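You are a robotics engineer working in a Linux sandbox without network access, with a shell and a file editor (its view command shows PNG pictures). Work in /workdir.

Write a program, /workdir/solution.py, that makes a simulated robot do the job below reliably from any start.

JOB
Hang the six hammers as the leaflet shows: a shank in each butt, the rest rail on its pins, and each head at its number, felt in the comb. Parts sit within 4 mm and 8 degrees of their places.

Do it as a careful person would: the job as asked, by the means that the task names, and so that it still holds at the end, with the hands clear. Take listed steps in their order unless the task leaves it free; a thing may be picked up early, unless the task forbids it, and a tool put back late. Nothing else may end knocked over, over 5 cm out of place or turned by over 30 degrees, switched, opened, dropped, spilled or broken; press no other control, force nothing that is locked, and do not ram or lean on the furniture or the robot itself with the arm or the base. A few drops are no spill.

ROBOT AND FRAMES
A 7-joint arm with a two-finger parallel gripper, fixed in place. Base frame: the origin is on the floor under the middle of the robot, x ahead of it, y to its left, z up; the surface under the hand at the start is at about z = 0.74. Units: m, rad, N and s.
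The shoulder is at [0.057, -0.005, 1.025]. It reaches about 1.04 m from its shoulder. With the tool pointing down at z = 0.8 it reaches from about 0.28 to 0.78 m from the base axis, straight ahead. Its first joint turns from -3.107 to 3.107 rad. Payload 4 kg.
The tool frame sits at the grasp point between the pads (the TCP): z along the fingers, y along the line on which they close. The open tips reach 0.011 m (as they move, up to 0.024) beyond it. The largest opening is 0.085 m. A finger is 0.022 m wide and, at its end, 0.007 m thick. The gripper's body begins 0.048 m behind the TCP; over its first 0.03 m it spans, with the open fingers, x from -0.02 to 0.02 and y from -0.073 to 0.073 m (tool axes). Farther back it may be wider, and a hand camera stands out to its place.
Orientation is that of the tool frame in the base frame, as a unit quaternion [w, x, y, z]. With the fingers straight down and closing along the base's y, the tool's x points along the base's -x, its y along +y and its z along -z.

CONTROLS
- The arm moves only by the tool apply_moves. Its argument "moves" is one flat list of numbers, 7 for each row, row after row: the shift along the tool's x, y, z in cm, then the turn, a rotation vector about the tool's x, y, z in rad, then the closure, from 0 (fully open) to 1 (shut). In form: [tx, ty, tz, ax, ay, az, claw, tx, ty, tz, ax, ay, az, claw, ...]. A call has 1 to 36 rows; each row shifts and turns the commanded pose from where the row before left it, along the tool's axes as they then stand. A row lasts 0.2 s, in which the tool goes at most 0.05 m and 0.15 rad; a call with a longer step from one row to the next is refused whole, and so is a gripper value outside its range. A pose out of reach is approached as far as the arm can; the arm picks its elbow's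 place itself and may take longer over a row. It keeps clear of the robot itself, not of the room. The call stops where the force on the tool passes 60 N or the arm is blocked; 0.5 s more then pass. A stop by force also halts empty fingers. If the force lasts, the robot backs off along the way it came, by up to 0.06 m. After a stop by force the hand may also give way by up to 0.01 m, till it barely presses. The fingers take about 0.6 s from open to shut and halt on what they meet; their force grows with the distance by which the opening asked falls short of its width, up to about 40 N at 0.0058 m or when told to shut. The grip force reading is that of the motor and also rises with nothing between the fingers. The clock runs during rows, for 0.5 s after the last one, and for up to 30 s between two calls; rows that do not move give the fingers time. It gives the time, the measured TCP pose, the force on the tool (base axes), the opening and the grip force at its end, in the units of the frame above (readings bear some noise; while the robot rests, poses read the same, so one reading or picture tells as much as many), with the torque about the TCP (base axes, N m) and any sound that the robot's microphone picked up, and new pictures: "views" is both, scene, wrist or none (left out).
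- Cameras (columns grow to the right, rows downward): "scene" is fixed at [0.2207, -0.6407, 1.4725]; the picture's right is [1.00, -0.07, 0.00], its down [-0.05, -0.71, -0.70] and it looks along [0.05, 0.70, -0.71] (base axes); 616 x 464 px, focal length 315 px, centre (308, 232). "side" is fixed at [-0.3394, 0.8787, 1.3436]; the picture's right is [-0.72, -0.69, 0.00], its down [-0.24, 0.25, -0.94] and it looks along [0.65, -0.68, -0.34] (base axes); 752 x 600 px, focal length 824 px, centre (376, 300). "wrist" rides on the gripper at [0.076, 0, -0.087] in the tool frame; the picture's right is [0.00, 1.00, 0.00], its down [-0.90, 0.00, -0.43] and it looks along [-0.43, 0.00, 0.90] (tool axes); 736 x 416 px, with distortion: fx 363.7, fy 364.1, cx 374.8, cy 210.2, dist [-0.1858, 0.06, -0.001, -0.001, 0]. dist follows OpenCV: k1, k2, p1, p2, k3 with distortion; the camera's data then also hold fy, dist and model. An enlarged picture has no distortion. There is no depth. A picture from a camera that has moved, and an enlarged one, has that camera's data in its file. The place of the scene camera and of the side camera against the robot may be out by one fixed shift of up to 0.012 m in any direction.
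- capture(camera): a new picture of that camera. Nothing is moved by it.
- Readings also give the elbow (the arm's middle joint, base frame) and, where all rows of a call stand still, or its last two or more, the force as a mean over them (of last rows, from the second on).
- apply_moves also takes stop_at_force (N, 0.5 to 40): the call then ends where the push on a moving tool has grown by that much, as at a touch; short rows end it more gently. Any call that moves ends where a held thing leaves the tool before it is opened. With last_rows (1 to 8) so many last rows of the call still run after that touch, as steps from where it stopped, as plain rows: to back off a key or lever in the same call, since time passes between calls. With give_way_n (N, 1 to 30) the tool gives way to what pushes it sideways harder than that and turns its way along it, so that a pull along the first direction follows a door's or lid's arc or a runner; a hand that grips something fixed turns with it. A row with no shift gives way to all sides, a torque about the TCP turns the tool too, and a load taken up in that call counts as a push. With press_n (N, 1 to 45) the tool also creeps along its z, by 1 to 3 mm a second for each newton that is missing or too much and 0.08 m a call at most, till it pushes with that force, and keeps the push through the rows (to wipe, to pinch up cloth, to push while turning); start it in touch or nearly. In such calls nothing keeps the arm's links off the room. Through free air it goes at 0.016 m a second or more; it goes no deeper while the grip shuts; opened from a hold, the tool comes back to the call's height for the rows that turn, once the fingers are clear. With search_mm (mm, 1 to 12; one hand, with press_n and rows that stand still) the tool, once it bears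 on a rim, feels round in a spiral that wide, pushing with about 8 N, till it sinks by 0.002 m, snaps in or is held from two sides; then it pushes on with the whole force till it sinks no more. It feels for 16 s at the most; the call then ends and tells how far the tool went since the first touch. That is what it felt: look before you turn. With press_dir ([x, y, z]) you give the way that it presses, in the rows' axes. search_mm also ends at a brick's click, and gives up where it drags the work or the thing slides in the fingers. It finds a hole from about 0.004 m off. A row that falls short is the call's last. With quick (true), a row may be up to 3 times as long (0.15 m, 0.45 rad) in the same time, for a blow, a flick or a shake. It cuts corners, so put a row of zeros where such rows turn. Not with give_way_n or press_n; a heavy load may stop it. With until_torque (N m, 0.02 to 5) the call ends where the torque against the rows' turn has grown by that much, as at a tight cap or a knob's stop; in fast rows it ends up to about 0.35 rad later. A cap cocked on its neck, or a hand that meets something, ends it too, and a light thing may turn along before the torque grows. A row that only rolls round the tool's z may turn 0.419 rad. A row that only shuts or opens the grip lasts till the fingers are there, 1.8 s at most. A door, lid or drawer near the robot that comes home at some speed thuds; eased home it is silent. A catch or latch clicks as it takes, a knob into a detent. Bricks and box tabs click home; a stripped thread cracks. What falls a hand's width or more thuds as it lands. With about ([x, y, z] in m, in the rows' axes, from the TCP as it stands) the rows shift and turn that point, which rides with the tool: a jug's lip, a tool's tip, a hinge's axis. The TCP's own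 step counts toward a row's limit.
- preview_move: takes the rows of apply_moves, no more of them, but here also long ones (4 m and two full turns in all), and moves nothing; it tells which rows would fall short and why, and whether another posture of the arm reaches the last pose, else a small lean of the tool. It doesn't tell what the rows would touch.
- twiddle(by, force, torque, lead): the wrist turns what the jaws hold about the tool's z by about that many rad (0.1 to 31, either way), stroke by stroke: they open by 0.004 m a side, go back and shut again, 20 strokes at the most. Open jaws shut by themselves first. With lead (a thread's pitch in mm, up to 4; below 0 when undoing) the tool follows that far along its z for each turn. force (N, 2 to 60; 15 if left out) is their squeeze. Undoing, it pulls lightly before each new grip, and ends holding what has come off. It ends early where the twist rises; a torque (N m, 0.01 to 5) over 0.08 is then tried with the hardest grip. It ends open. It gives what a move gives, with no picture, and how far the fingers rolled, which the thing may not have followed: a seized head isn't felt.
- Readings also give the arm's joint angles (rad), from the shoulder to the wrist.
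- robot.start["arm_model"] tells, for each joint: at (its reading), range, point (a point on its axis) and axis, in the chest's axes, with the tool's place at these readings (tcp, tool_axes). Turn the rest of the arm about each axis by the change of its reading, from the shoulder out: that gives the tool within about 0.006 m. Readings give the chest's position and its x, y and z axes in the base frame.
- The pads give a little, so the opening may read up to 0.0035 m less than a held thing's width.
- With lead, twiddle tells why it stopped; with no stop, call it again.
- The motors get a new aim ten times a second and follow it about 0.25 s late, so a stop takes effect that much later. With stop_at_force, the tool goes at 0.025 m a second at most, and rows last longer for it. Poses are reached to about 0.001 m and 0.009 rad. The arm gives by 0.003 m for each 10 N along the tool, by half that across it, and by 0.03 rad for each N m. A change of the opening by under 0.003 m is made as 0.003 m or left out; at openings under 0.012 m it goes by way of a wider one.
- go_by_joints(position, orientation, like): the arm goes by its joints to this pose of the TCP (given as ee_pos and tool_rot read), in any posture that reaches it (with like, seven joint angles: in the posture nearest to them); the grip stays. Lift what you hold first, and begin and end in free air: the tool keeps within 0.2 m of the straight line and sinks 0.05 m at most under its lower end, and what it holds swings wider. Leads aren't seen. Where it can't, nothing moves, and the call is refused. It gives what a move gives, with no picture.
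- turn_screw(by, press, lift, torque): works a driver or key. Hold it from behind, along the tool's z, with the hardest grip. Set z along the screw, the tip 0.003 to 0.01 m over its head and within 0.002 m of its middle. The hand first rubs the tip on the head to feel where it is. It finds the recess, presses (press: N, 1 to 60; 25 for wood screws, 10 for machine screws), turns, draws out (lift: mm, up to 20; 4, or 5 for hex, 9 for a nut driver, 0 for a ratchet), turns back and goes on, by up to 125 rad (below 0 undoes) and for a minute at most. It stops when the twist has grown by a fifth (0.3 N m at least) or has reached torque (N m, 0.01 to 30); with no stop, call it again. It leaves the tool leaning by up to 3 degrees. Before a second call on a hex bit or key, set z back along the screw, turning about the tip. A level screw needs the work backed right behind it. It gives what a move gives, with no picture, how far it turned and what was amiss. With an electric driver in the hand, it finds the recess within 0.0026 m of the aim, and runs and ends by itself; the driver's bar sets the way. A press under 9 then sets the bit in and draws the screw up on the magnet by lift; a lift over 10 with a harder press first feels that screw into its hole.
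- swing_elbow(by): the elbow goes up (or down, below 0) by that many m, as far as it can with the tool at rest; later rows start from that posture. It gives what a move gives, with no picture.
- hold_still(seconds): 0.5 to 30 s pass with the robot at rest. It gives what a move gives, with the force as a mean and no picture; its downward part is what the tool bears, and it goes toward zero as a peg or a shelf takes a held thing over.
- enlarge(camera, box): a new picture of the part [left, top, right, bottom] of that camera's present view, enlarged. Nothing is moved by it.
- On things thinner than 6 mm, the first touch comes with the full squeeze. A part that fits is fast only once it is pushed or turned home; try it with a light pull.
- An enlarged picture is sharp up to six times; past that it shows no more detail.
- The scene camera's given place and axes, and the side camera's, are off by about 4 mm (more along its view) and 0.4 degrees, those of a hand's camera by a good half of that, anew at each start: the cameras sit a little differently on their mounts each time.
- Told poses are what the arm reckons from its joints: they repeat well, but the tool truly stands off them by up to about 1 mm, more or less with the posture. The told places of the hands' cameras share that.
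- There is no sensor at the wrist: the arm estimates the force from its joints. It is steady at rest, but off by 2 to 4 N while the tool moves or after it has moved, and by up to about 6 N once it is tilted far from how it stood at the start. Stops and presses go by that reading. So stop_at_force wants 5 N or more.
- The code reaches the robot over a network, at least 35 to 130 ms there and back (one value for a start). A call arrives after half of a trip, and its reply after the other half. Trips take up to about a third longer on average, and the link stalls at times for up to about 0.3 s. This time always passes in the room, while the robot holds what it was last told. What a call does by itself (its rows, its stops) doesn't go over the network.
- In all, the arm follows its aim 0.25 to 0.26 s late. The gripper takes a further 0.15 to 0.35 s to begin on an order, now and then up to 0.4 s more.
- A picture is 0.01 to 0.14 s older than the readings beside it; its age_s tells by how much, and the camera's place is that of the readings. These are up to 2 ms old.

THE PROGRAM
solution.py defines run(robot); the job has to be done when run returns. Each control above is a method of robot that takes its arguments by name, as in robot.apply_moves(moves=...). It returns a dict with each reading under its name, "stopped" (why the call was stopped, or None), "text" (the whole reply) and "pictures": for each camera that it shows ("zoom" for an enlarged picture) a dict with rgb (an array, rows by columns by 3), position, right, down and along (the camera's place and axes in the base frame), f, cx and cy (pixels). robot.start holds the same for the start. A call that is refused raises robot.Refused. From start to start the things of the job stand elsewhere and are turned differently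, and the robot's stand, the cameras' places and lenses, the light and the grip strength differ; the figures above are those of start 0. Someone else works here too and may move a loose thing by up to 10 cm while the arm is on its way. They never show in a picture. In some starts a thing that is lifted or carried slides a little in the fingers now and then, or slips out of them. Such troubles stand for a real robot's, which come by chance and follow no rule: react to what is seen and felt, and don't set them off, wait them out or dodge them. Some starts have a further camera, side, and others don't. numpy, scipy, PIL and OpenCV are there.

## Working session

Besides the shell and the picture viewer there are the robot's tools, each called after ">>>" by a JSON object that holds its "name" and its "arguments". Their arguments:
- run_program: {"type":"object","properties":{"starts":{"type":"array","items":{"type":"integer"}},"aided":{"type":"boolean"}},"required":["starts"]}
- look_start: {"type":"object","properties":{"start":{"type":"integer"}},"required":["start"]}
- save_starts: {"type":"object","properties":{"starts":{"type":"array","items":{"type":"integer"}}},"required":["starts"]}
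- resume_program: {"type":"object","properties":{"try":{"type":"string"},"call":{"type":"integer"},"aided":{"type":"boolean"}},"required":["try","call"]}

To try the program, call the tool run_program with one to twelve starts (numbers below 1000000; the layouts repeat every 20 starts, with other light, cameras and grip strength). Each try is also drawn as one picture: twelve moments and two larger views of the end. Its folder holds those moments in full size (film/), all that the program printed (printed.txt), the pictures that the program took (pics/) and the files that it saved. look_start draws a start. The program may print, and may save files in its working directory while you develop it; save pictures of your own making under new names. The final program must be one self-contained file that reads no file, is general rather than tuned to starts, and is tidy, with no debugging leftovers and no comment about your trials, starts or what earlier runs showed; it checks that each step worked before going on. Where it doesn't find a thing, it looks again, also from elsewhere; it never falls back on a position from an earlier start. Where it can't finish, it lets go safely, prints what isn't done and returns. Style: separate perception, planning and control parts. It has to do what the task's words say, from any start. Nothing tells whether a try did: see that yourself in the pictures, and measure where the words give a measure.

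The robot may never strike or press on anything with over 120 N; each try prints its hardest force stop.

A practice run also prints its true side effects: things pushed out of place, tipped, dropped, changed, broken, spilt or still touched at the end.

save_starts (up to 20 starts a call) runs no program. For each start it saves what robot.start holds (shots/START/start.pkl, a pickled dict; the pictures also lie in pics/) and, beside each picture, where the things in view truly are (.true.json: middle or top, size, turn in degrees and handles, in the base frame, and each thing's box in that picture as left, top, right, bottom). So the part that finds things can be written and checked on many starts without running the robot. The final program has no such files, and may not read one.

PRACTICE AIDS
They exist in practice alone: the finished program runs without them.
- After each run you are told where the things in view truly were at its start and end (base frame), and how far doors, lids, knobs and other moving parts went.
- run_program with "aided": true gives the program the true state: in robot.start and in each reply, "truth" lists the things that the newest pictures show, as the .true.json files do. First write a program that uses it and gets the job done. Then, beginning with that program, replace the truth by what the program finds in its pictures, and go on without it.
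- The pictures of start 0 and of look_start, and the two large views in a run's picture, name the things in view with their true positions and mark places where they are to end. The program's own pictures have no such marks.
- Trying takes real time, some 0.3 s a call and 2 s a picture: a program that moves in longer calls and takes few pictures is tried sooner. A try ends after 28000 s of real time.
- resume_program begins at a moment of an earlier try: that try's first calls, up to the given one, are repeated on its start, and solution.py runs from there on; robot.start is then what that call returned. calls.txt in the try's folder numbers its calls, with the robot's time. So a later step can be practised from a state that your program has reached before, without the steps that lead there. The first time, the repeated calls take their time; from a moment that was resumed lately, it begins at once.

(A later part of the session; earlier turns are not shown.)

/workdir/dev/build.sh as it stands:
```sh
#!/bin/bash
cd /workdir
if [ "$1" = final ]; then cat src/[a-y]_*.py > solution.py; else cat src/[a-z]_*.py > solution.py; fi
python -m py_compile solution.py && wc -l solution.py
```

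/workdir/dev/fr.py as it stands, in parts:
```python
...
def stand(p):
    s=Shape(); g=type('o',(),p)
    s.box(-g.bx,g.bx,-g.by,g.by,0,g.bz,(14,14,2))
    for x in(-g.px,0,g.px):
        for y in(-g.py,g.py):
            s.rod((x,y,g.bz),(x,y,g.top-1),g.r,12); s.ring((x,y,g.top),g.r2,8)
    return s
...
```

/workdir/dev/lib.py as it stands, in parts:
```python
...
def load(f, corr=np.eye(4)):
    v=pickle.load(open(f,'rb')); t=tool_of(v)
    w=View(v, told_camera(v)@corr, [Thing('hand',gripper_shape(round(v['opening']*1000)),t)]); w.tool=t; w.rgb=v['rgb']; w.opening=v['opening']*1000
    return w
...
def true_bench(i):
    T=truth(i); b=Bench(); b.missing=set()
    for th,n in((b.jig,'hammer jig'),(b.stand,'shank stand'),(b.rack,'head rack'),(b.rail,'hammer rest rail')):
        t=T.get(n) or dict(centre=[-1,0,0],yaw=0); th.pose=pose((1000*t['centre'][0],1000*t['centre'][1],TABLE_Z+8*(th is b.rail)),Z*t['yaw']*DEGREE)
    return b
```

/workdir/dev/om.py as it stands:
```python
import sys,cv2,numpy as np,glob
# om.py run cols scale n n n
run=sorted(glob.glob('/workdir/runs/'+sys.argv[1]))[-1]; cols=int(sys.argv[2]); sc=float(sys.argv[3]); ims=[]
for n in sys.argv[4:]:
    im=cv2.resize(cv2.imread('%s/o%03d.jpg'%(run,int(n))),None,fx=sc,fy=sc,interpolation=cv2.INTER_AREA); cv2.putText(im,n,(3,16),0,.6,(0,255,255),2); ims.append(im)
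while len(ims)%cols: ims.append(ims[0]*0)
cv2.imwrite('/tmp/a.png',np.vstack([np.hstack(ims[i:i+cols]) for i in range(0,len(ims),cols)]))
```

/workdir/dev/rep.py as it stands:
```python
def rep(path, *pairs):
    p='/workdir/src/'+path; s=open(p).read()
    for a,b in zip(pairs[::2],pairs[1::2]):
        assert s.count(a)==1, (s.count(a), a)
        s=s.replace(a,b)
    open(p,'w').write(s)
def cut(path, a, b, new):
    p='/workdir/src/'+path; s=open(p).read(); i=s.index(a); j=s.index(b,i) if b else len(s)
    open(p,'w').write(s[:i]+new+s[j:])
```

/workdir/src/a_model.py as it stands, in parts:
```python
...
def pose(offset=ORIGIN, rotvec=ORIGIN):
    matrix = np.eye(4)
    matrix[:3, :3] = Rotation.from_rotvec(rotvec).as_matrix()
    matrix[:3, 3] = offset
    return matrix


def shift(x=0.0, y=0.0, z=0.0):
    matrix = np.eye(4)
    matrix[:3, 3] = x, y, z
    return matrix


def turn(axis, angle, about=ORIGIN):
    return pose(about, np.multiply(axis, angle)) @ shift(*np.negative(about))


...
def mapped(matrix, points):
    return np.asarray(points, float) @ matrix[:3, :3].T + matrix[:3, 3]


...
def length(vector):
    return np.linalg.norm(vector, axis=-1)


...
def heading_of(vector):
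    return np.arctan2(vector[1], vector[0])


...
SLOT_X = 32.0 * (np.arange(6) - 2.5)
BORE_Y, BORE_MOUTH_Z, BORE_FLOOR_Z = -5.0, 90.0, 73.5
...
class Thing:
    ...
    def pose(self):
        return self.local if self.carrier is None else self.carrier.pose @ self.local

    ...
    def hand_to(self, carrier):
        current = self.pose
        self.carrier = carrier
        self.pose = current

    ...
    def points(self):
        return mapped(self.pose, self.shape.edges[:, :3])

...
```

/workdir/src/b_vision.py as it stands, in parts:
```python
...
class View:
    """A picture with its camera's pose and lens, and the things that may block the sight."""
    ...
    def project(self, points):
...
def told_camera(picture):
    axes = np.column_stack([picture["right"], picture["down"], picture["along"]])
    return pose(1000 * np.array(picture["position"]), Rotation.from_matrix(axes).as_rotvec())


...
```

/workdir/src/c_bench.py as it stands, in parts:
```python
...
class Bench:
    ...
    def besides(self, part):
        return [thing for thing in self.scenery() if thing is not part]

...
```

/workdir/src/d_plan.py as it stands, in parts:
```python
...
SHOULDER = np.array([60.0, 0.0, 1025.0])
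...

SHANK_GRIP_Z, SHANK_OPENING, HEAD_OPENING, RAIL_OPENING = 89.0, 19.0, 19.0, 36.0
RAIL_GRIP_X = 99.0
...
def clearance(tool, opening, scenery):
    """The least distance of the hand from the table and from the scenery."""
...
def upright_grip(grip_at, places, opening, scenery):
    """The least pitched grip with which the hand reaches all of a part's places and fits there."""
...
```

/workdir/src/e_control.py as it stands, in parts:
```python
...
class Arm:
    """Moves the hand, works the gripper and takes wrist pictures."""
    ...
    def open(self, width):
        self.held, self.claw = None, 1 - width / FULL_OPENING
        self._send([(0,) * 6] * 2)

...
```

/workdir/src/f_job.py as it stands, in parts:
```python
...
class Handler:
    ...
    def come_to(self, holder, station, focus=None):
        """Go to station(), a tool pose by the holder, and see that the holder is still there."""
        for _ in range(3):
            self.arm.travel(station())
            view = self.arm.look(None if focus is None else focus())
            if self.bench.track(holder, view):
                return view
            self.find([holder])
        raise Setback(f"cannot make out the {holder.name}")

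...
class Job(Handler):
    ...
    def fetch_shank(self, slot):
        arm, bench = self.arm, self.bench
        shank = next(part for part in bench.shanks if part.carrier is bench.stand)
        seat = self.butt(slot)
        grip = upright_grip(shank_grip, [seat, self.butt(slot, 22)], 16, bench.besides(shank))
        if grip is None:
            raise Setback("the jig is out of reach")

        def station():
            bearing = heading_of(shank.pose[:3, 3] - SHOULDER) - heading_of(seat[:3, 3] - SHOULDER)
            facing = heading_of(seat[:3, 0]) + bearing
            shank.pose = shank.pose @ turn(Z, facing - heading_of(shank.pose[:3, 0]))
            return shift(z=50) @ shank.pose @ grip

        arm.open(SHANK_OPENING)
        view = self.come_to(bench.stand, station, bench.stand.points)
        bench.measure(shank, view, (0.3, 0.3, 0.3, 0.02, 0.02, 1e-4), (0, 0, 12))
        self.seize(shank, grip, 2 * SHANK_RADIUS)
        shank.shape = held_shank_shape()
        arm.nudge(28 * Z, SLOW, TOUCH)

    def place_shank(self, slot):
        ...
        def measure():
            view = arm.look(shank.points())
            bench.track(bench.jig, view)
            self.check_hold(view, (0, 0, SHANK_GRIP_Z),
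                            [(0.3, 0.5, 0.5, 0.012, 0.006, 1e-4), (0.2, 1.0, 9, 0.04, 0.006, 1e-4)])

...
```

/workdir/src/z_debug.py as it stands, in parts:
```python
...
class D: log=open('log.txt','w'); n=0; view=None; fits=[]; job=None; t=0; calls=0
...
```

```bash
cd /workdir; awk '/== place_shank 2/{c++} c>=1{print; n++} n>48{exit}' runs/013_start23/log.txt | cut -c1-175
```

```text
== place_shank 2
  mv 13   [ 458.5  386.  1038. ] F [-0.9  0.  -0.5] op 5.2 S642 q7 -2.76 held@jig [-14.7  -6.5 198.3] [ 0.3  0.1 -0.2]  
   TRUE-est [  0.4   0.  -23.6] tilt 0 est tilt 0.3
PIC 15 f=363 t=92 call 56
   fit jig    q=0.64 [ 0.1 -0.1 -0.1] [ 0.  -0.1  0. ]
  mv 6   [458.5 388.4 952.6] F [-0.5  0.4 -0.7] op 5.2 S607 q7 -2.72 held@jig [-15.8  -5.1 113. ] [-0.1 -0.2 -0.4]  
   TRUE-est [  0.9  -0.6 -24.2] tilt 1 est tilt 0.3
PIC 16 f=641 t=95 call 58
   fit jig    q=0.67 [-0.4  0.2  0.1] [ 0.   0.2 -0.1]
   fit shank  q=0.38 [ 0.2 -0.   0.1] [-0.7 -0.3 -0. ]
   fit shank  q=0.40 [0.1 0.  0.3] [ 0.2 -0.4 -0. ]
  mv 5 g [458.3 388.7 952.1] F [-0.6  0.3 -1.4] op 5.2 S605 q7 -2.71 held@jig [-16.1  -5.5 112.4] [-0.4 -0.2  0.2] stopped in row 3: the force on the tool changed by as much a
   TRUE-est [  0.5  -1.1 -23.8] tilt 2 est tilt 0.3
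PIC 17 f=634 t=96 call 60
   fit jig    q=0.66 [ 0.3 -0.  -0. ] [ 0.  -0.   0.1]
   fit shank  q=0.41 [-0.1  0.   0. ] [ 0.  -0.4 -0. ]
   fit shank  q=0.43 [-0.1 -0.1 -0.2] [-1.  -0.3  0. ]
  mv 13 g [458.4 389.1 952.4] F [-1.3  1.3 -0.8] op 5.2 S603 q7 -2.71 held@jig [-16.   -4.1 112.8] [ 0.2 -0.5  0.2] stopped in row 6: the force on the tool changed by as much 
  mv 3   [458.7 388.  957.7] F [-0.2  0.4 -1.4] op 5.2 S607 q7 -2.71 held@jig [-14.9  -5.7 118.1] [-0.4 -0.6  0.1]  
!! SETBACK the shank does not go into its butt
== place_shank 2
  mv 5   [ 458.9  388.4 1038.1] F [ 0.2  0.8 -2.8] op 5.2 S643 q7 -2.75 held@jig [-16.1  -4.7 198.5] [-0.1 -0.   0.2]  
   TRUE-est [ -0.6  -2.2 -22.7] tilt 3 est tilt 0.0
PIC 18 f=363 t=101 call 64
   fit jig    q=0.64 [-0.   0.2 -0.1] [-0.  -0.1 -0. ]
  mv 6   [458.1 388.2 952. ] F [0.2 1.6 0.7] op 5.2 S603 q7 -2.71 held@jig [-16.6  -5.6 112.5] [-0.   0.1 -0.2]  
   TRUE-est [ -0.1  -3.  -22.6] tilt 3 est tilt 0.1
PIC 19 f=634 t=103 call 66
   fit jig    q=0.65 [-0.2  0.1  0.1] [0.1 0.  0. ]
   fit shank  q=0.38 [-0.2  0.  -0. ] [0.4 0.4 0. ]
   fit shank  q=0.37 [-0.1  0.  -0.1] [ 0.1  0.4 -0. ]
  mv 5 g [459.5 388.8 951.7] F [ 0.8  0.9 -1.2] op 5.2 S602 q7 -2.71 held@jig [-16.3  -2.6 112. ] [ 0.8  0.3 -0.3] stopped in row 3: the force on the tool changed by as much a
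   TRUE-est [ -1.   -4.7 -23.3] tilt 5 est tilt 1.0
PIC 20 f=638 t=105 call 68
   fit jig    q=0.66 [ 0.1 -0.   0.1] [-0. -0. -0.]
   fit shank  q=0.40 [-0.1 -0.7 -0.6] [0.2 0.4 0. ]
   fit shank  q=0.44 [-0.1 -0.1 -1.7] [-1.4  0.5  0. ]
  mv 5 g [458.8 388.9 951.5] F [-0.5  1.7 -0.9] op 5.5 S606 q7 -2.72 held@jig [-16.2  -5.  111.2] [ 0.1 -0.1  0.2] stopped in row 4: the force on the tool changed by as much a
   TRUE-est [ -1.2  -4.1 -22.5] tilt 6 est tilt 0.3
PIC 21 f=646 t=107 call 70
   fit jig    q=0.65 [-0.1 -0.1 -0. ] [-0.   0.1  0. ]
   fit shank  q=0.32 [-0.  -0.1  0. ] [-0.4  0.5  0. ]
   fit shank  q=0.38 [ 0.  -0.1  1.7] [-1.   0.5 -0. ]
  mv 5 g [458.4 387.9 932.6] F [ 0.3  1.2 -1.3] op 5.2 S598 q7 -2.71 held@jig [-16.9  -6.7  92.3] [-0.3  0.4  0.2]  
  mv 2 g [459.2 387.9 933. ] F [ 0.3  0.6 -1.8] op 5.2 S599 q7 -2.71 held@jig [-16.2  -6.2  92.7] [-0.3  0.4  0.2]  
  mv 2 g [459.1 389.1 933.5] F [ 0.4  1.1 -0.9] op 5.2 S599 q7 -2.71 held@jig [-16.8  -5.2  93.2] [-0.3  0.2  0.2]  
   TRUE-est [ -0.2  -4.8 -21.6] tilt 7 est tilt 0.4
PIC 22 f=642 t=111 call 74
   fit jig    q=0.62 [-0.1  0.4  0.2] [0.1 0.  0.1]
```

```bash
cd /workdir && for r in 013_start25 013_start26 013_start32 013_start23; do echo $r; awk '/^== (place|fetch)_/{h=$2" "$3} /TRUE-est/{s=$0; gsub(/[\[\]]/," ",s); split(s,a," "); if((a[2]^2+a[3]^2+(a[4]+1)^2>7 || a[6]-a[9]>2.5) && seen[h]++<2) {keep=h" "$0} } /^PIC/{if(keep!=""){print $2,keep}; keep=""}' runs/$r/log.txt; done
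```

```text
013_start25
20 place_shank 0    TRUE-est [-0.6  1.8 -0.4] tilt 4 est tilt 0.8
21 place_shank 0    TRUE-est [-1.4  3.3 -0. ] tilt 5 est tilt 0.5
29 place_shank 2    TRUE-est [ -0.6  -1.5 -23.7] tilt 6 est tilt 5.7
30 place_shank 2    TRUE-est [ -0.6  -1.1 -23.4] tilt 0 est tilt 0.5
60 place_rail     TRUE-est [ 0.4 -0.7 -7.8] tilt 4 est tilt 0.4
61 place_rail     TRUE-est [ 1.1  0.1 11.3] tilt 9 est tilt 1.1
88 place_head 3    TRUE-est [-0.8 -1.2 -1.6] tilt 4 est tilt 0.5
89 place_head 3    TRUE-est [-1.  -1.1 -2.2] tilt 4 est tilt 0.6
013_start26
4 place_shank 0    TRUE-est [0.  1.3 1.8] tilt 4 est tilt 3.8
5 place_shank 0    TRUE-est [0.5 1.3 1.6] tilt 0 est tilt 0.1
11 place_shank 1    TRUE-est [0.5 0.3 1.7] tilt 0 est tilt 0.5
15 place_shank 2    TRUE-est [0.3 1.4 1.5] tilt 0 est tilt 0.2
21 place_shank 3    TRUE-est [-0.1  1.   1.7] tilt 0 est tilt 0.2
48 place_head 0    TRUE-est [0.6 0.1 2. ] tilt 0 est tilt 0.2
50 place_head 0    TRUE-est [-0.1 -0.   2.2] tilt 1 est tilt 0.4
55 place_head 1    TRUE-est [0.3 0.2 1.9] tilt 0 est tilt 0.2
56 place_head 1    TRUE-est [0.3 0.2 1.9] tilt 0 est tilt 0.2
61 place_head 2    TRUE-est [-0.   0.6  1.8] tilt 2 est tilt 0.5
62 place_head 2    TRUE-est [ 0.1 -0.4  1.8] tilt 1 est tilt 0.5
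66 place_head 3    TRUE-est [-0.5 -0.1  2. ] tilt 1 est tilt 0.1
67 place_head 3    TRUE-est [-0.3  0.1  2. ] tilt 1 est tilt 0.1
72 place_head 4    TRUE-est [0.3 0.4 1.6] tilt 0 est tilt 0.5
79 place_head 5    TRUE-est [-0.4  0.2  1.7] tilt 0 est tilt 0.3
80 place_head 5    TRUE-est [-0.4  0.2  1.7] tilt 0 est tilt 0.3
013_start32
013_start23
15 place_shank 2    TRUE-est [  0.4   0.  -23.6] tilt 0 est tilt 0.3
16 place_shank 2    TRUE-est [  0.9  -0.6 -24.2] tilt 1 est tilt 0.3
```

```bash
cd /workdir && grep -n -B14 -A22 "SETBACK the shank" runs/013_start25/log.txt | cut -c1-165 | grep -v "fit jig" | cut -d- -f2- | head -40
```

```text
   TRUE-est [ -0.3   0.5 -16.4] tilt 0 est tilt 0.5
PIC 34 f=522 t=165 call 112
   fit shank  q=0.63 [-0.  -0.4 -0.6] [-0.1  0.   0. ]
   fit shank  q=0.53 [-0.  -0.1 -8.3] [0.1 0.1 0. ]
  mv 2 g [782.9 118.3 938.6] F [ 1.2  2.5 -1. ] op 5.3 S693 q7 2.22 held@jig [-16.   -5.5  93.3] [-0.1 -0.1  0. ]  
   TRUE-est [ -0.3   0.2 -15.9] tilt 0 est tilt 0.6
PIC 35 f=524 t=166 call 114
   fit shank  q=0.60 [-0.  -0.3 -0.1] [-1.3  0.2 -0. ]
   fit shank  q=0.62 [-0.1 -0.1 -2. ] [-0.8  0.2  0. ]
  mv 2 g [783.4 118.3 938.6] F [ 0.4  1.6 -1.5] op 5.3 S687 q7 2.19 held@jig [-16.2  -4.9  93.2] [-0.1  0.1  0. ]  
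  mv 13 g [784.6 117.6 935.4] F [0.  0.6 0.6] op 5.3 S684 q7 2.17 held@jig [-16.1  -2.   90.1] [0.7 0.1 0. ] stopped in row 8: the force on the tool changed by a
  mv 3   [783.7 118.1 940.7] F [1.  2.  0.2] op 5.3 S688 q7 2.19 held@jig [-15.6  -4.   95.3] [ 0.2 -0.2 -0. ]  
228:!! SETBACK the shank does not go into its butt
== place_shank 2
  mv 6   [ 779.5  116.9 1044.7] F [1.2 1.8 2.1] op 5.3 S712 q7 2.32 held@jig [-14.5  -3.7 199.5] [1.7 1.  0.1]  
   TRUE-est [ -1.1  -0.4 -16. ] tilt 1 est tilt 2.3
PIC 36 f=363 t=173 call 119
  mv 6   [783.2 117.9 957.5] F [ 0.4 -0.5  2.5] op 5.3 S691 q7 2.21 held@jig [-17.2  -5.3 112.4] [ 0.1  0.3 -0.1]  
   TRUE-est [ -1.1   0.  -15.7] tilt 1 est tilt 0.5
PIC 37 f=516 t=175 call 121
   fit shank  q=0.33 [0.2 0.  0.1] [-0.   0.1 -0. ]
   fit shank  q=0.70 [  0.   -0.2 -14.5] [-1. -0. -0.]
  mv 2 g [783.2 118.1 952.8] F [-0.2  0.7  1.2] op 5.3 S687 q7 2.19 held@jig [-16.4  -4.8  92.9] [-0.1  0.1  0.1]  
   TRUE-est [-0.4  0.3 -1.6] tilt 0 est tilt 0.4
PIC 38 f=566 t=176 call 123
   fit shank  q=0.78 [ 0.1  0.  -0. ] [ 0.   0.1 -0. ]
   fit shank  q=0.78 [ 0.1  0.  -0. ] [0.  0.1 0. ]
  mv 13 g [783.3 117.3 935.4] F [0.8 0.7 7.9] op 5.3 S680 q7 2.16 held@jig [-15.8  -4.   75.5] [0.2 0.2 0.1]  
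== let_go jig 16 40
  mv 2   [783.1 117.2 935.4] F [1.6 0.3 1.4] op 16.1 S680 q7 2.16   
  mv 10 g [783.5 117.4 969.9] F [0.8 1.  0.4] op 16.1 S693 q7 2.22   
PIC 39 f=695 t=184 call 127
```

```bash
cd /workdir && python dev/om.py 013_start25 3 0.7 18 20 22 29 30 31 60 61 62; awk '/^PIC 1[6-9] |^PIC 2[0-4] /{p=1} /^PIC 25 /{p=0} p' runs/013_start25/log.txt | cut -c1-150 | head -50
```

```text
PIC 16 f=465 t=82 call 45
   fit jig    q=0.64 [ 0.3 -0.3 -0.3] [ 0.  -0.2 -0.1]
   fit shank  q=0.71 [ 0.1  0.  -0.1] [ 0.3 -0.  -0. ]
   fit shank  q=0.71 [ 0.1  0.  -0.1] [ 0.4 -0.1  0. ]
  mv 5 g [808.1 175.7 931.5] F [0.6 2.3 2. ] op 5.6 S707 q7 2.17 held@jig [-79.3  -4.5  93.3] [ 0.  -0.1 -0.1]  
  mv 2 g [807.5 176.6 931.7] F [1.3 1.9 2.2] op 5.6 S707 q7 2.17 held@jig [-79.9  -5.4  93.5] [ 0.  -0.1 -0.1]  
   TRUE-est [-0.8 -1.2 -1. ] tilt 0 est tilt 0.6
PIC 17 f=467 t=85 call 48
   fit jig    q=0.66 [-0.5 -0.4  0.1] [ 0.1  0.1 -0.1]
   fit shank  q=0.65 [ 0.  -0.1 -0. ] [-0.4  0.   0. ]
   fit shank  q=0.65 [ 0. -0. -0.] [-0.4  0.   0. ]
  mv 2 g [807.5 176.4 931.9] F [1.6 1.4 0.4] op 5.6 S704 q7 2.15 held@jig [-79.8  -4.8  93.6] [0.1 0.  0.1]  
   TRUE-est [-1.2 -0.5 -0.2] tilt 1 est tilt 0.7
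PIC 18 f=466 t=86 call 50
   fit jig    q=0.66 [ 0.2 -0.2  0.2] [-0.1 -0.   0. ]
   fit shank  q=0.57 [0. 0. 0.] [-0. -0.  0.]
   fit shank  q=0.69 [ 0.  -0.2  0. ] [-1.9  0.1  0. ]
  mv 2 g [807.6 176.8 929.8] F [0.9 1.9 1.1] op 5.6 S698 q7 2.10 held@jig [-80.4  -5.4  91.4] [-0.3  0.1 -0.2]  
  mv 2 g [807.6 177.  931.6] F [0.9 1.2 1.4] op 5.6 S698 q7 2.10 held@jig [-80.6  -5.3  93.2] [-0.2  0.2 -0.2]  
   TRUE-est [-1.   0.7 -0. ] tilt 2 est tilt 0.4
PIC 19 f=456 t=88 call 53
   fit jig    q=0.65 [-0.3  0.4 -0.4] [0.1 0.1 0.1]
   fit shank  q=0.66 [-0.1 -0.3  0. ] [-1.4 -0.2 -0. ]
   fit shank  q=0.68 [-0.1 -0.1 -0.1] [-1.4 -0.2  0. ]
  mv 2 g [807.6 176.9 930.9] F [1.8 0.6 2.6] op 5.6 S691 q7 2.06 held@jig [-80.   -4.7  92.9] [ 0.1 -0.2  0. ]  
   TRUE-est [-0.6  1.8 -0.4] tilt 4 est tilt 0.8
PIC 20 f=449 t=90 call 55
   fit jig    q=0.65 [0.3 0.3 0.1] [ 0.  -0.1  0.1]
   fit shank  q=0.50 [-0.   0.2 -0. ] [ 1.1  0.  -0. ]
   fit shank  q=0.65 [-0.  -0.2 -0. ] [-1.7 -0.1 -0. ]
  mv 2 g [806.9 176.  930.8] F [ 1.2 -0.1  2.4] op 5.6 S683 q7 2.02 held@jig [-79.3  -5.5  92.9] [-0.2 -0.  -0.1]  
  mv 2 g [808.  176.6 931.4] F [1.8 0.  2.4] op 5.6 S685 q7 2.03 held@jig [-80.5  -4.8  93.5] [-0.2  0.1 -0. ]  
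   TRUE-est [-1.4  3.3 -0. ] tilt 5 est tilt 0.5
PIC 21 f=441 t=92 call 58
   fit jig    q=0.65 [-0.1 -0.1  0. ] [ 0.  -0.  -0.1]
   fit shank  q=0.49 [ 0.   0.2 -0. ] [ 0.7  0.1 -0. ]
   fit shank  q=0.63 [-0.  -0.2 -0. ] [-2.  -0.1 -0. ]
  mv 2 g [807.  176.5 930.7] F [0.3 0.3 0.8] op 5.6 S675 q7 1.97 held@jig [-79.3  -4.7  92.9] [ 0.3 -0.3 -0.1]  
  mv 13 g [806.7 176.9 907.5] F [-0.4  0.5  3.1] op 5.6 S668 q7 1.93 held@jig [-79.8  -5.3  69.7] [ 0.4 -0.2 -0. ]  
== let_go jig 16 40
  mv 2   [806.9 176.9 906.7] F [0.4 0.3 2.3] op 16.1 S668 q7 1.93   
  mv 10 g [806.6 176.6 947.5] F [1.  1.6 1.5] op 16.1 S678 q7 2.00   
PIC 22 f=535 t=101 call 63
   fit jig    q=0.67 [0.2 0.1 0. ] [-0.   0.  -0.1]
   fit shank  q=0.40 [0.1 0.  2. ] [-0.4  0.2  0. ]
== fetch_shank 1
  mv 2   [806.6 176.7 947.3] F [0.9 1.5 1.2] op 18.9 S678 q7 2.00   
  mv 11   [539.9 255.4 898.9] F [0.3 2.5 0.8] op 18.9 S506 q7 1.75   
PIC 23 f=464 t=105 call 66
   fit  stand q=0.69 [ 0.1  0.1 -0.3] [-0.  -0.  -0.1]
```

View /tmp/a.png

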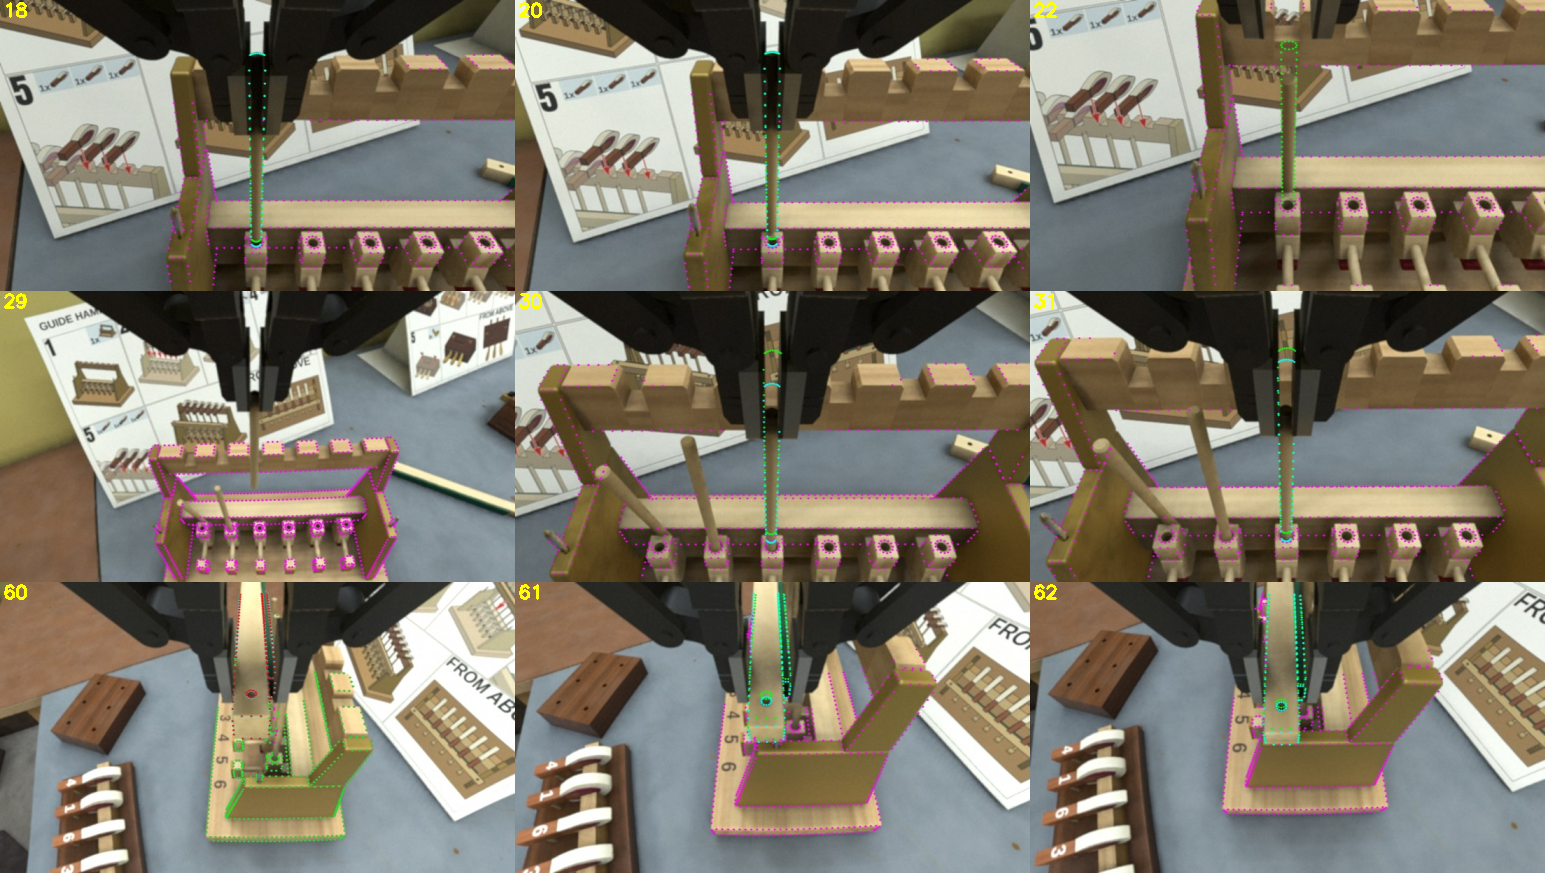

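```bash
cd /workdir && python - <<'E'
import pickle,numpy as np
np.set_printoptions(precision=2,suppress=True)
for i in range(0,20):
    s=pickle.load(open(f'shots/{i}/start.pkl','rb')); p=s['pictures']['scene']
    print(i,np.array(p['position']),np.array(p['along']),round(p['f']),p['rgb'].shape[:2],'dist' in p,'side' in s['pictures'])
E
awk '/== place_rail/{p=1} /== read_heads/{p=0} p' runs/013_start25/log.txt | grep -v "fit jig" | cut -c1-150 | head -24; grep -n "^PIC \(29\|30\|60\|87\|88\) " runs/013_start25/log.txt
```

```text
0 [ 0.22 -0.64  1.47] [ 0.05  0.7  -0.71] 315 (464, 616) False True
1 [ 0.22 -0.49  1.47] [ 0.06  0.75 -0.66] 296 (464, 616) False True
2 [ 0.22 -0.49  1.47] [ 0.35  0.56 -0.75] 290 (464, 616) False True
3 [0.4  0.64 1.31] [ 0.36 -0.6  -0.72] 267 (464, 616) False True
4 [ 0.06 -0.65  1.47] [ 0.63  0.33 -0.7 ] 295 (464, 616) False True
5 [ 0.23 -0.5   1.32] [ 0.78  0.36 -0.51] 238 (464, 616) False True
6 [ 0.4  -0.64  1.47] [ 0.29  0.67 -0.68] 302 (464, 616) False True
7 [0.23 0.49 1.47] [ 0.62 -0.39 -0.68] 255 (464, 616) False True
8 [0.41 0.49 1.47] [ 0.54 -0.4  -0.74] 285 (464, 616) False True
9 [0.22 0.64 1.31] [ 0.25 -0.76 -0.61] 242 (464, 616) False True
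10 [ 0.23 -0.65  1.47] [ 0.61  0.33 -0.72] 288 (464, 616) False True
11 [ 0.4  -0.64  1.31] [-0.09  0.87 -0.49] 310 (464, 616) False True
12 [ 0.06 -0.49  1.32] [ 0.78  0.48 -0.41] 276 (464, 616) False True
13 [ 0.06 -0.49  1.31] [ 0.61  0.58 -0.53] 272 (464, 616) False True
14 [ 0.22 -0.64  1.31] [ 0.11  0.79 -0.61] 283 (464, 616) False True
15 [ 0.06 -0.64  1.47] [ 0.54  0.42 -0.73] 310 (464, 616) False True
16 [ 0.05 -0.49  1.47] [ 0.33  0.67 -0.66] 297 (464, 616) False True
17 [ 0.4  -0.64  1.47] [ 0.21  0.7  -0.68] 305 (464, 616) False True
18 [ 0.06 -0.65  1.47] [ 0.59  0.29 -0.76] 280 (464, 616) False True
19 [ 0.23 -0.64  1.32] [ 0.53  0.79 -0.32] 250 (464, 616) False True
== place_rail
  mv 9   [716.6  15.8 968.9] F [-0.6  1.5 -0.1] op 19.5 S681 q7 -1.91 held@jig [  0.7 -28.  209.8] [0.1 0.  0.1]  
   TRUE-est [ 0.4 -0.7 -7.8] tilt 4 est tilt 0.4
PIC 60 f=363 t=352 call 215
   fit t rail q=0.52 [-0.5  0.1  0.2] [-0.1 -0.2  0.2]
   fit t rail q=0.55 [0.1 0.2 0.3] [-0.2 -2.6  0.2]
  mv 13 g [717.3  16.5 912.7] F [0.2 2.9 2.3] op 19.5 S660 q7 -1.89 held@jig [ -0.9 -25.9 154.6] [ 0.1  0.6 -0.3]  
   TRUE-est [ 1.1  0.1 11.3] tilt 9 est tilt 1.1
PIC 61 f=363 t=356 call 217
   fit t rail q=0.42 [ 0.3  0.1 -0.2] [ 0.  -0.  -0.3]
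   fit t rail q=0.59 [ 0.9  0.1 -0.6] [0.6 7.1 0.1]
  mv 3 g [723.9  15.2 909.2] F [-1.3  0.4  3.6] op 19.5 S684 q7 -1.95 held@jig [  0.4 -20.6 149.8] [0.1 0.2 0.2]  
  mv 2 g [723.7  15.3 909.2] F [-1.4  0.   3.3] op 19.5 S685 q7 -1.95 held@jig [  0.4 -20.9 149.6] [0.1 0.1 0.3]  
   TRUE-est [ 0.5 -0.6 14.1] tilt 10 est tilt 0.9
PIC 62 f=363 t=358 call 220
   fit t rail q=0.45 [ 1.1  0.1 -0.4] [-0.1  0.  -0.3]
   fit t rail q=0.59 [ 0.4  0.1 -2.1] [-0.1  4.2 -0.3]
  mv 2 g [723.5  18.5 909. ] F [-1.2  1.2  0.4] op 19.5 S697 q7 -2.00 held@jig [  0.2 -21.8 146. ] [-0.2 -0.6 -0.1]  
  mv 2 g [724.5  17.7 910.8] F [-0.4  1.3  0.6] op 19.5 S698 q7 -2.00 held@jig [  0.5 -20.6 147.8] [-0.2 -0.6 -0.1]  
   TRUE-est [-1.2 -0.9  9.3] tilt 5 est tilt 0.2
PIC 63 f=363 t=360 call 223
   fit t rail q=0.58 [-0.2  0.  -0. ] [-0.   0.1  0.1]
   fit t rail q=0.59 [-0.3 -0.  -0. ] [-0.1  0.4  0.1]
  mv 2 g [725.3  18.7 910.7] F [-0.8  1.5  1. ] op 19.5 S699 q7 -2.00 held@jig [ -1.  -19.9 148.3] [-0.3 -0.3 -0.2]  
176:PIC 29 f=363 t=145 call 91
180:PIC 30 f=524 t=148 call 93
400:PIC 60 f=363 t=352 call 215
577:PIC 87 f=526 t=476 call 305
589:PIC 88 f=363 t=488 call 313
```

```bash
cd /workdir && cat > dev/t4.py <<'E'
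exec(open('/workdir/dev/lib.py').read())
import sys
for SHANK_GRIP_Z in (89,84,81):
  res=[]
  for i in range(20):
    b=true_bench(i); worst=[99,99]; ps=[]
    if b.stand.pose[0,3]<0: continue
    if b.stand.pose[0,1]<0: b.stand.pose=b.stand.pose@turn(Z,np.pi)
    for slot,s in enumerate(b.shanks):
        seat=b.jig.pose@shift(SLOT_X[slot],BORE_Y,BORE_FLOOR_Z)
        g=upright_grip(shank_grip,[seat,shift(z=22)@seat],16,b.besides(s))
        if g is None: ps.append(None); continue
        bearing = heading_of(s.pose[:3, 3] - SHOULDER) - heading_of(seat[:3, 3] - SHOULDER)
        s.pose = s.pose @ turn(Z, heading_of(seat[:3, 0]) + bearing - heading_of(s.pose[:3, 0]))
        worst[0]=min(worst[0],clearance(s.pose@g,19,b.besides(s))); worst[1]=min(worst[1],clearance(seat@g,16,b.besides(s)))
        ps.append(round(np.degrees(np.arcsin(g[1,2]))))
        s.hand_to(b.jig); s.pose=seat
    res.append('%d:%.0f/%.0f p%s,%s'%(i,*worst,ps[0],ps[-1]))
  print(SHANK_GRIP_Z,' '.join(res))
E
python dev/t4.py
```

```text
89 0:9/7 p0,0 1:9/7 p0,0 3:8/7 p0,0 4:9/7 p0,0 5:3/7 p22,2 6:9/7 p-8,-14 8:9/7 p-2,-10 11:10/7 p0,0 12:9/7 p0,-10 13:9/7 p0,6 14:9/7 p0,-4 15:9/7 p0,0 16:8/7 p0,0 17:8/7 p0,8 18:10/7 p0,0 19:8/7 p0,0
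84 0:5/5 p0,0 1:5/5 p0,0 3:5/5 p0,0 4:5/5 p0,0 5:1/4 p22,2 6:8/4 p-8,-14 8:7/4 p0,-10 11:6/5 p0,0 12:5/4 p0,-10 13:5/4 p0,6 14:5/5 p0,-4 15:5/5 p0,0 16:5/5 p0,0 17:5/4 p0,8 18:7/5 p0,0 19:5/5 p0,0
81 0:2/3 p0,0 1:2/3 p0,0 3:3/3 p0,0 4:2/3 p0,0 5:-1/2 p22,2 6:6/2 p-6,-14 8:6/2 p0,-10 11:5/3 p0,0 12:4/2 p0,-10 13:3/2 p0,6 14:4/2 p0,-4 15:3/3 p0,0 16:2/3 p0,0 17:4/2 p0,8 18:6/3 p0,0 19:2/3 p0,0
```

```bash
cd /workdir && python - <<'E'
exec(open('dev/rep.py').read())
rep('d_plan.py','= 89.0, 19.0','= 85.0, 19.0')
rep('f_job.py','''        shank = next(part for part in bench.shanks if part.carrier is bench.stand)
''','''        shank = min((part for part in bench.shanks if part.carrier is bench.stand),
                    key=lambda part: length(part.pose[:2, 3]))
''','(0.2, 1.0, 9, 0.04, 0.006, 1e-4)','(0.2, 0.5, 15, 0.008, 0.006, 1e-4)',
'(0.3, 0.5, 0.5, 0.012, 0.006, 1e-4)','(0.3, 0.3, 0.5, 0.004, 0.006, 1e-4)')
rep('z_debug.py','''    return v
Arm.look=look''','''    if s.held is not None and getattr(D,'sceneok',1):
        lens=s.robot.start['pictures']['scene']; w=View(lens,told_camera(lens)); c=w.project(np.vstack([s.held.points(),mapped(b.jig.pose,[(-115,0,120),(115,0,120)])])); c=(c.min(0)+c.max(0))/2; h=w.size/11; c=c.clip(h,w.size-h)
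        p=dict(s.robot.r.enlarge(camera='scene',box=[float(x) for x in(*(c-h),*(c+h))])['pictures']['zoom']); p['rgb']=cv2.imencode('.png',p['rgb'])[1]; D.calls+=1
        pickle.dump(p,open('s%03d.pkl'%D.n,'wb'))
    pickle.dump(D.truth,open('t%03d.pkl'%D.n,'wb'))
    return v
Arm.look=look''')
E
dev/build.sh; df -h /workdir | tail -1; du -sh runs
```

```text
1494 solution.py
/dev/vda        252G  2.5G   79G   4% /
905M	runs
```

>>> {"name": "run_program", "arguments": {"starts": [25,23,27,29], "aided": true}}

```text
start 25: the program ran to its end; ended at 107 s after 41 calls; force stops 0; side effects: none; picture: runs/014_start25/film.png
truly, at the start (base frame, m): hammer jig middle [0.783, 0.101, 0.828], turned -114.0 degrees; hammer shank middle [0.567, 0.288, 0.802], turned -128.0 degrees; felt hammer head middle [0.546, 0.079, 0.779], turned -95.0 degrees; hammer shank middle [0.605, 0.258, 0.802], turned -128.0 degrees; felt hammer head middle [0.535, -0.048, 0.779], turned -95.0 degrees; hammer shank middle [0.543, 0.256, 0.802], turned -128.0 degrees; felt hammer head middle [0.541, 0.015, 0.779], turned -95.0 degrees; hammer shank middle [0.581, 0.227, 0.802], turned -128.0 degrees; felt hammer head middle [0.549, 0.111, 0.779], turned -95.0 degrees; hammer shank middle [0.518, 0.225, 0.802], turned -128.0 degrees; felt hammer head middle [0.538, -0.016, 0.779], turned -95.0 degrees; hammer shank middle [0.556, 0.195, 0.802], turned -128.0 degrees; felt hammer head middle [0.544, 0.047, 0.779], turned -95.0 degrees; hammer rest rail middle [0.745, -0.184, 0.748], turned 38.0 degrees
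truly, at the end (base frame, m): hammer jig middle [0.783, 0.101, 0.828], turned -114.0 degrees; hammer shank middle [0.567, 0.288, 0.802], turned -128.0 degrees; felt hammer head middle [0.546, 0.079, 0.779], turned -95.0 degrees; hammer shank middle [0.605, 0.258, 0.802], turned -128.0 degrees; felt hammer head middle [0.535, -0.048, 0.779], turned -95.0 degrees; hammer shank middle [0.543, 0.256, 0.802], turned -128.0 degrees; felt hammer head middle [0.541, 0.015, 0.779], turned -95.0 degrees; hammer shank middle [0.581, 0.227, 0.802], turned -128.0 degrees; felt hammer head middle [0.549, 0.111, 0.779], turned -95.0 degrees; hammer shank middle [0.518, 0.225, 0.802], turned -128.0 degrees; felt hammer head middle [0.538, -0.016, 0.779], turned -95.0 degrees; hammer shank middle [0.556, 0.195, 0.802], turned -128.0 degrees; felt hammer head middle [0.544, 0.047, 0.779], turned -95.0 degrees; hammer rest rail middle [0.745, -0.184, 0.748], turned 38.0 degrees
t=107 pic 16 call 41 setback: cannot find the jig
t).work()
    ~~~~~~~~~~~~~~~^^
  File "solution.py", line 1390, in work
    self.survey()
    ~~~~~~~~~~~^^
  File "solution.py", line 1180, in survey
    self.find([bench.jig, bench.stand, bench.rack, bench.rail])
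    ~~~~~~~~~^^^^^^^^^^^^^^^^^^^^^^^^^^^^^^^^^^^^^^^^^^^^^^^^^^
  File "solution.py", line 1446, in g
    try: return f(s,*a,**k)
                ~^^^^^^^^^^
  File "solution.py", line 1105, in find
    raise Setback(f"cannot find the {lost}")
<run_path>.Setback: cannot find the jig

end t=107 pics 16 calls 41

start 23: the program ran to its end; ended at 538 s after 439 calls; force stops 0; side effects: none; picture: runs/014_start23/film.png
truly, at the start (base frame, m): hammer jig middle [0.474, 0.382, 0.828], turned -39.0 degrees; hammer shank middle [0.196, 0.366, 0.802], turned -44.0 degrees; felt hammer head middle [0.314, 0.234, 0.779], turned -46.0 degrees; hammer shank middle [0.229, 0.4, 0.802], turned -44.0 degrees; felt hammer head middle [0.402, 0.141, 0.779], turned -46.0 degrees; hammer shank middle [0.225, 0.338, 0.802], turned -44.0 degrees; felt hammer head middle [0.358, 0.187, 0.779], turned -46.0 degrees; hammer shank middle [0.258, 0.372, 0.802], turned -44.0 degrees; felt hammer head middle [0.291, 0.257, 0.779], turned -46.0 degrees; hammer shank middle [0.253, 0.31, 0.802], turned -44.0 degrees; felt hammer head middle [0.38, 0.164, 0.779], turned -46.0 degrees; hammer shank middle [0.287, 0.345, 0.802], turned -44.0 degrees; felt hammer head middle [0.336, 0.21, 0.779], turned -46.0 degrees; hammer rest rail middle [0.612, 0.127, 0.748], turned 68.0 degrees; shank stand middle [0.241, 0.355, 0.755], turned -44.0 degrees; head rack middle [0.344, 0.196, 0.761], turned -46.0 degrees
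truly, at the end (base frame, m): hammer jig middle [0.474, 0.382, 0.828], turned -39.0 degrees; hammer shank middle [0.459, 0.388, 0.866], turned -69.0 degrees; felt hammer head middle [0.426, 0.45, 0.917], turned -40.0 degrees; hammer shank middle [0.533, 0.328, 0.866], turned -89.0 degrees; felt hammer head middle [0.45, 0.429, 0.917], turned -42.0 degrees; hammer shank middle [0.433, 0.409, 0.867], turned -58.0 degrees; felt hammer head middle [0.475, 0.409, 0.917], turned -39.0 degrees; hammer shank middle [0.508, 0.348, 0.866], turned -67.0 degrees; felt hammer head middle [0.501, 0.389, 0.917], turned -39.0 degrees; hammer shank middle [0.409, 0.429, 0.866], turned -51.0 degrees; felt hammer head middle [0.525, 0.368, 0.917], turned -39.0 degrees; hammer shank middle [0.484, 0.368, 0.866], turned -59.0 degrees; felt hammer head middle [0.55, 0.349, 0.917], turned -39.0 degrees; hammer rest rail middle [0.462, 0.367, 0.866], turned -39.0 degrees; shank stand middle [0.243, 0.355, 0.755], turned -44.0 degrees; head rack middle [0.343, 0.197, 0.761], turned -46.0 degrees
t=321 pic 56 call 236 setback: head 2 does not go onto its shank
t=337 pic 61 call 258 setback: head 2 does not go onto its shank
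t=350 pic 65 call 275 setback: head 2 does not go onto its shank
t=362 pic 69 call 291 setback: head 2 does not go onto its shank
t=375 pic 73 call 308 setback: head 2 does not go onto its shank
end t=538 pics 102 calls 439

start 27: the program ran to its end; ended at 476 s after 358 calls; force stops 0; side effects: none; picture: runs/014_start27/film.png
truly, at the start (base frame, m): hammer jig middle [0.789, 0.072, 0.828], turned -89.0 degrees; hammer shank middle [0.547, 0.273, 0.802], turned -71.0 degrees; felt hammer head middle [0.571, 0.08, 0.779], turned -82.0 degrees; hammer shank middle [0.592, 0.288, 0.802], turned -71.0 degrees; felt hammer head middle [0.588, -0.047, 0.779], turned -82.0 degrees; hammer shank middle [0.56, 0.235, 0.802], turned -71.0 degrees; felt hammer head middle [0.579, 0.017, 0.779], turned -82.0 degrees; hammer shank middle [0.606, 0.251, 0.802], turned -71.0 degrees; felt hammer head middle [0.566, 0.112, 0.779], turned -82.0 degrees; hammer shank middle [0.574, 0.197, 0.802], turned -71.0 degrees; felt hammer head middle [0.584, -0.015, 0.779], turned -82.0 degrees; hammer shank middle [0.619, 0.213, 0.802], turned -71.0 degrees; felt hammer head middle [0.575, 0.049, 0.779], turned -82.0 degrees; hammer rest rail middle [0.685, -0.19, 0.748], turned -151.0 degrees; head rack middle [0.573, 0.032, 0.761], turned -82.0 degrees; shank stand middle [0.583, 0.243, 0.755], turned -71.0 degrees
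truly, at the end (base frame, m): hammer jig middle [0.789, 0.072, 0.828], turned -89.0 degrees; hammer shank middle [0.784, 0.088, 0.867], turned -94.0 degrees; felt hammer head middle [0.81, 0.152, 0.917], turned -89.0 degrees; hammer shank middle [0.786, -0.008, 0.866], turned -99.0 degrees; felt hammer head middle [0.81, 0.121, 0.917], turned -89.0 degrees; hammer shank middle [0.783, 0.12, 0.866], turned -86.0 degrees; felt hammer head middle [0.811, 0.089, 0.917], turned -89.0 degrees; hammer shank middle [0.786, 0.024, 0.866], turned -94.0 degrees; felt hammer head middle [0.812, 0.056, 0.917], turned -89.0 degrees; hammer shank middle [0.783, 0.152, 0.867], turned -78.0 degrees; felt hammer head middle [0.812, 0.024, 0.917], turned -89.0 degrees; hammer shank middle [0.785, 0.056, 0.866], turned -87.0 degrees; felt hammer head middle [0.813, -0.007, 0.917], turned -89.0 degrees; hammer rest rail middle [0.675, -0.202, 0.748], turned -148.0 degrees; head rack middle [0.573, 0.035, 0.761], turned -82.0 degrees; leaflet middle [0.997, 0.036, 0.873], turned -94.0 degrees
t=250 pic 48 call 186 setback: the rest rail slipped out of the fingers
end t=476 pics 88 calls 358

start 29: the program ran to its end; ended at 647 s after 330 calls; force stops 0; side effects: none; picture: runs/014_start29/film.png
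truly, at the start (base frame, m): hammer jig middle [0.711, 0.035, 0.828], turned 83.0 degrees; hammer shank middle [0.474, 0.155, 0.802], turned -76.0 degrees; felt hammer head middle [0.509, -0.029, 0.779], turned -99.0 degrees; hammer shank middle [0.521, 0.167, 0.802], turned -76.0 degrees; felt hammer head middle [0.488, -0.155, 0.779], turned -99.0 degrees; hammer shank middle [0.484, 0.116, 0.802], turned -76.0 degrees; felt hammer head middle [0.498, -0.092, 0.779], turned -99.0 degrees; hammer shank middle [0.531, 0.128, 0.802], turned -76.0 degrees; felt hammer head middle [0.514, 0.003, 0.779], turned -99.0 degrees; hammer shank middle [0.494, 0.077, 0.802], turned -76.0 degrees; felt hammer head middle [0.493, -0.124, 0.779], turned -99.0 degrees; hammer shank middle [0.541, 0.089, 0.802], turned -76.0 degrees; felt hammer head middle [0.504, -0.061, 0.779], turned -99.0 degrees; hammer rest rail middle [0.698, -0.25, 0.748], turned 48.0 degrees; shank stand middle [0.507, 0.122, 0.755], turned -76.0 degrees; wing nut middle [0.597, 0.426, 0.749], turned -90.0 degrees
truly, at the end (base frame, m): hammer jig middle [0.711, 0.035, 0.828], turned 83.0 degrees; hammer shank middle [0.71, -0.013, 0.866], turned -97.0 degrees; felt hammer head middle [0.68, -0.041, 0.917], turned 83.0 degrees; hammer shank middle [0.721, 0.082, 0.866], turned -86.0 degrees; felt hammer head middle [0.683, -0.01, 0.917], turned 83.0 degrees; hammer shank middle [0.706, -0.044, 0.866], turned -94.0 degrees; felt hammer head middle [0.687, 0.022, 0.917], turned 83.0 degrees; hammer shank middle [0.717, 0.051, 0.866], turned -86.0 degrees; felt hammer head middle [0.691, 0.054, 0.917], turned 83.0 degrees; hammer shank middle [0.714, 0.019, 0.866], turned -84.0 degrees; felt hammer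 head middle [0.695, 0.085, 0.917], turned 83.0 degrees; hammer shank middle [0.725, 0.114, 0.866], turned -77.0 degrees; felt hammer head middle [0.699, 0.117, 0.917], turned 83.0 degrees; hammer rest rail middle [0.698, -0.25, 0.748], turned 48.0 degrees; shank stand middle [0.508, 0.122, 0.755], turned -75.0 degrees; head rack middle [0.497, -0.075, 0.761], turned -99.0 degrees
t=207 pic 36 call 144 setback: the rail is out of reach
t=254 pic 38 call 151 setback: the rail is out of reach
t=298 pic 40 call 158 setback: the rail is out of reach
t=345 pic 42 call 165 setback: the rail is out of reach
t=390 pic 44 call 172 setback: the rail is out of reach
end t=647 pics 84 calls 330
```

```bash
cd /workdir; head -32 runs/014_start25/log.txt | grep -v mv | cut -c1-100; python dev/om.py 014_start25 3 0.7 2 3 4 7 12 13
```

```text
PIC 1 f=981 t=1 call 2
   fit pads   q=0.69 [ 1.8 -0.8  0.9] [ 0.  -0.  -0.1]
== find 
PIC 2 f=363 t=5 call 4
   fit jig    q=0.46 [3.9 0.3 2.5] [ 0.4  0.2 -2.1]
   fit jig    q=0.28 [ -4.1 -11.2  -0. ] [-0.4 -0.2 -1.7]
   fit  stand q=0.71 [-4.5 -1.5  1.5] [-0.1 -0.   4.1]
   fit  stand q=0.71 [4.5 1.5 1.5] [0.1 0.  4.1]
   fit  stand q=0.08 [-6.8  0.1 -0.1] [ 0.1 -0.   3.1]
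   fit  stand q=0.09 [ 5.6 -0.2  0.2] [-0.1  0.1  4.5]
   fit d rack q=0.59 [-1.2 -1.   2.3] [-0.  -0.1  0.7]
   fit d rack q=0.39 [ 1.2 -0.4 -2.9] [0.  0.1 1. ]
   fit t rail q=0.49 [12.4  0.5 -0.4] [-0.   0.   1.3]
   fit t rail q=0.55 [-12.2  -3.5  -0.2] [ 0.  -0.   2.3]
   fit t rail q=0.21 [-9.   6.1  0.4] [0.  0.  5.4]
   fit t rail q=0.23 [4.9 2.1 0.7] [-0.  -0.1  1.6]
   fit t rail q=0.08 [ 9.4 -9.8 -0.3] [ 0.  -0.   7.6]
   fit t rail q=0.09 [-5.6 10.7 -0.4] [-0.   0.   3.8]
PIC 3 f=363 t=11 call 6
   fit jig    q=0.44 [1.8 0.9 0.7] [ 0.2 -0.   5.5]
   fit jig    q=0.20 [-1.6  1.2  3.9] [-0.1  0.1  5.5]
PIC 4 f=363 t=16 call 8
PIC 5 f=363 t=24 call 11
```

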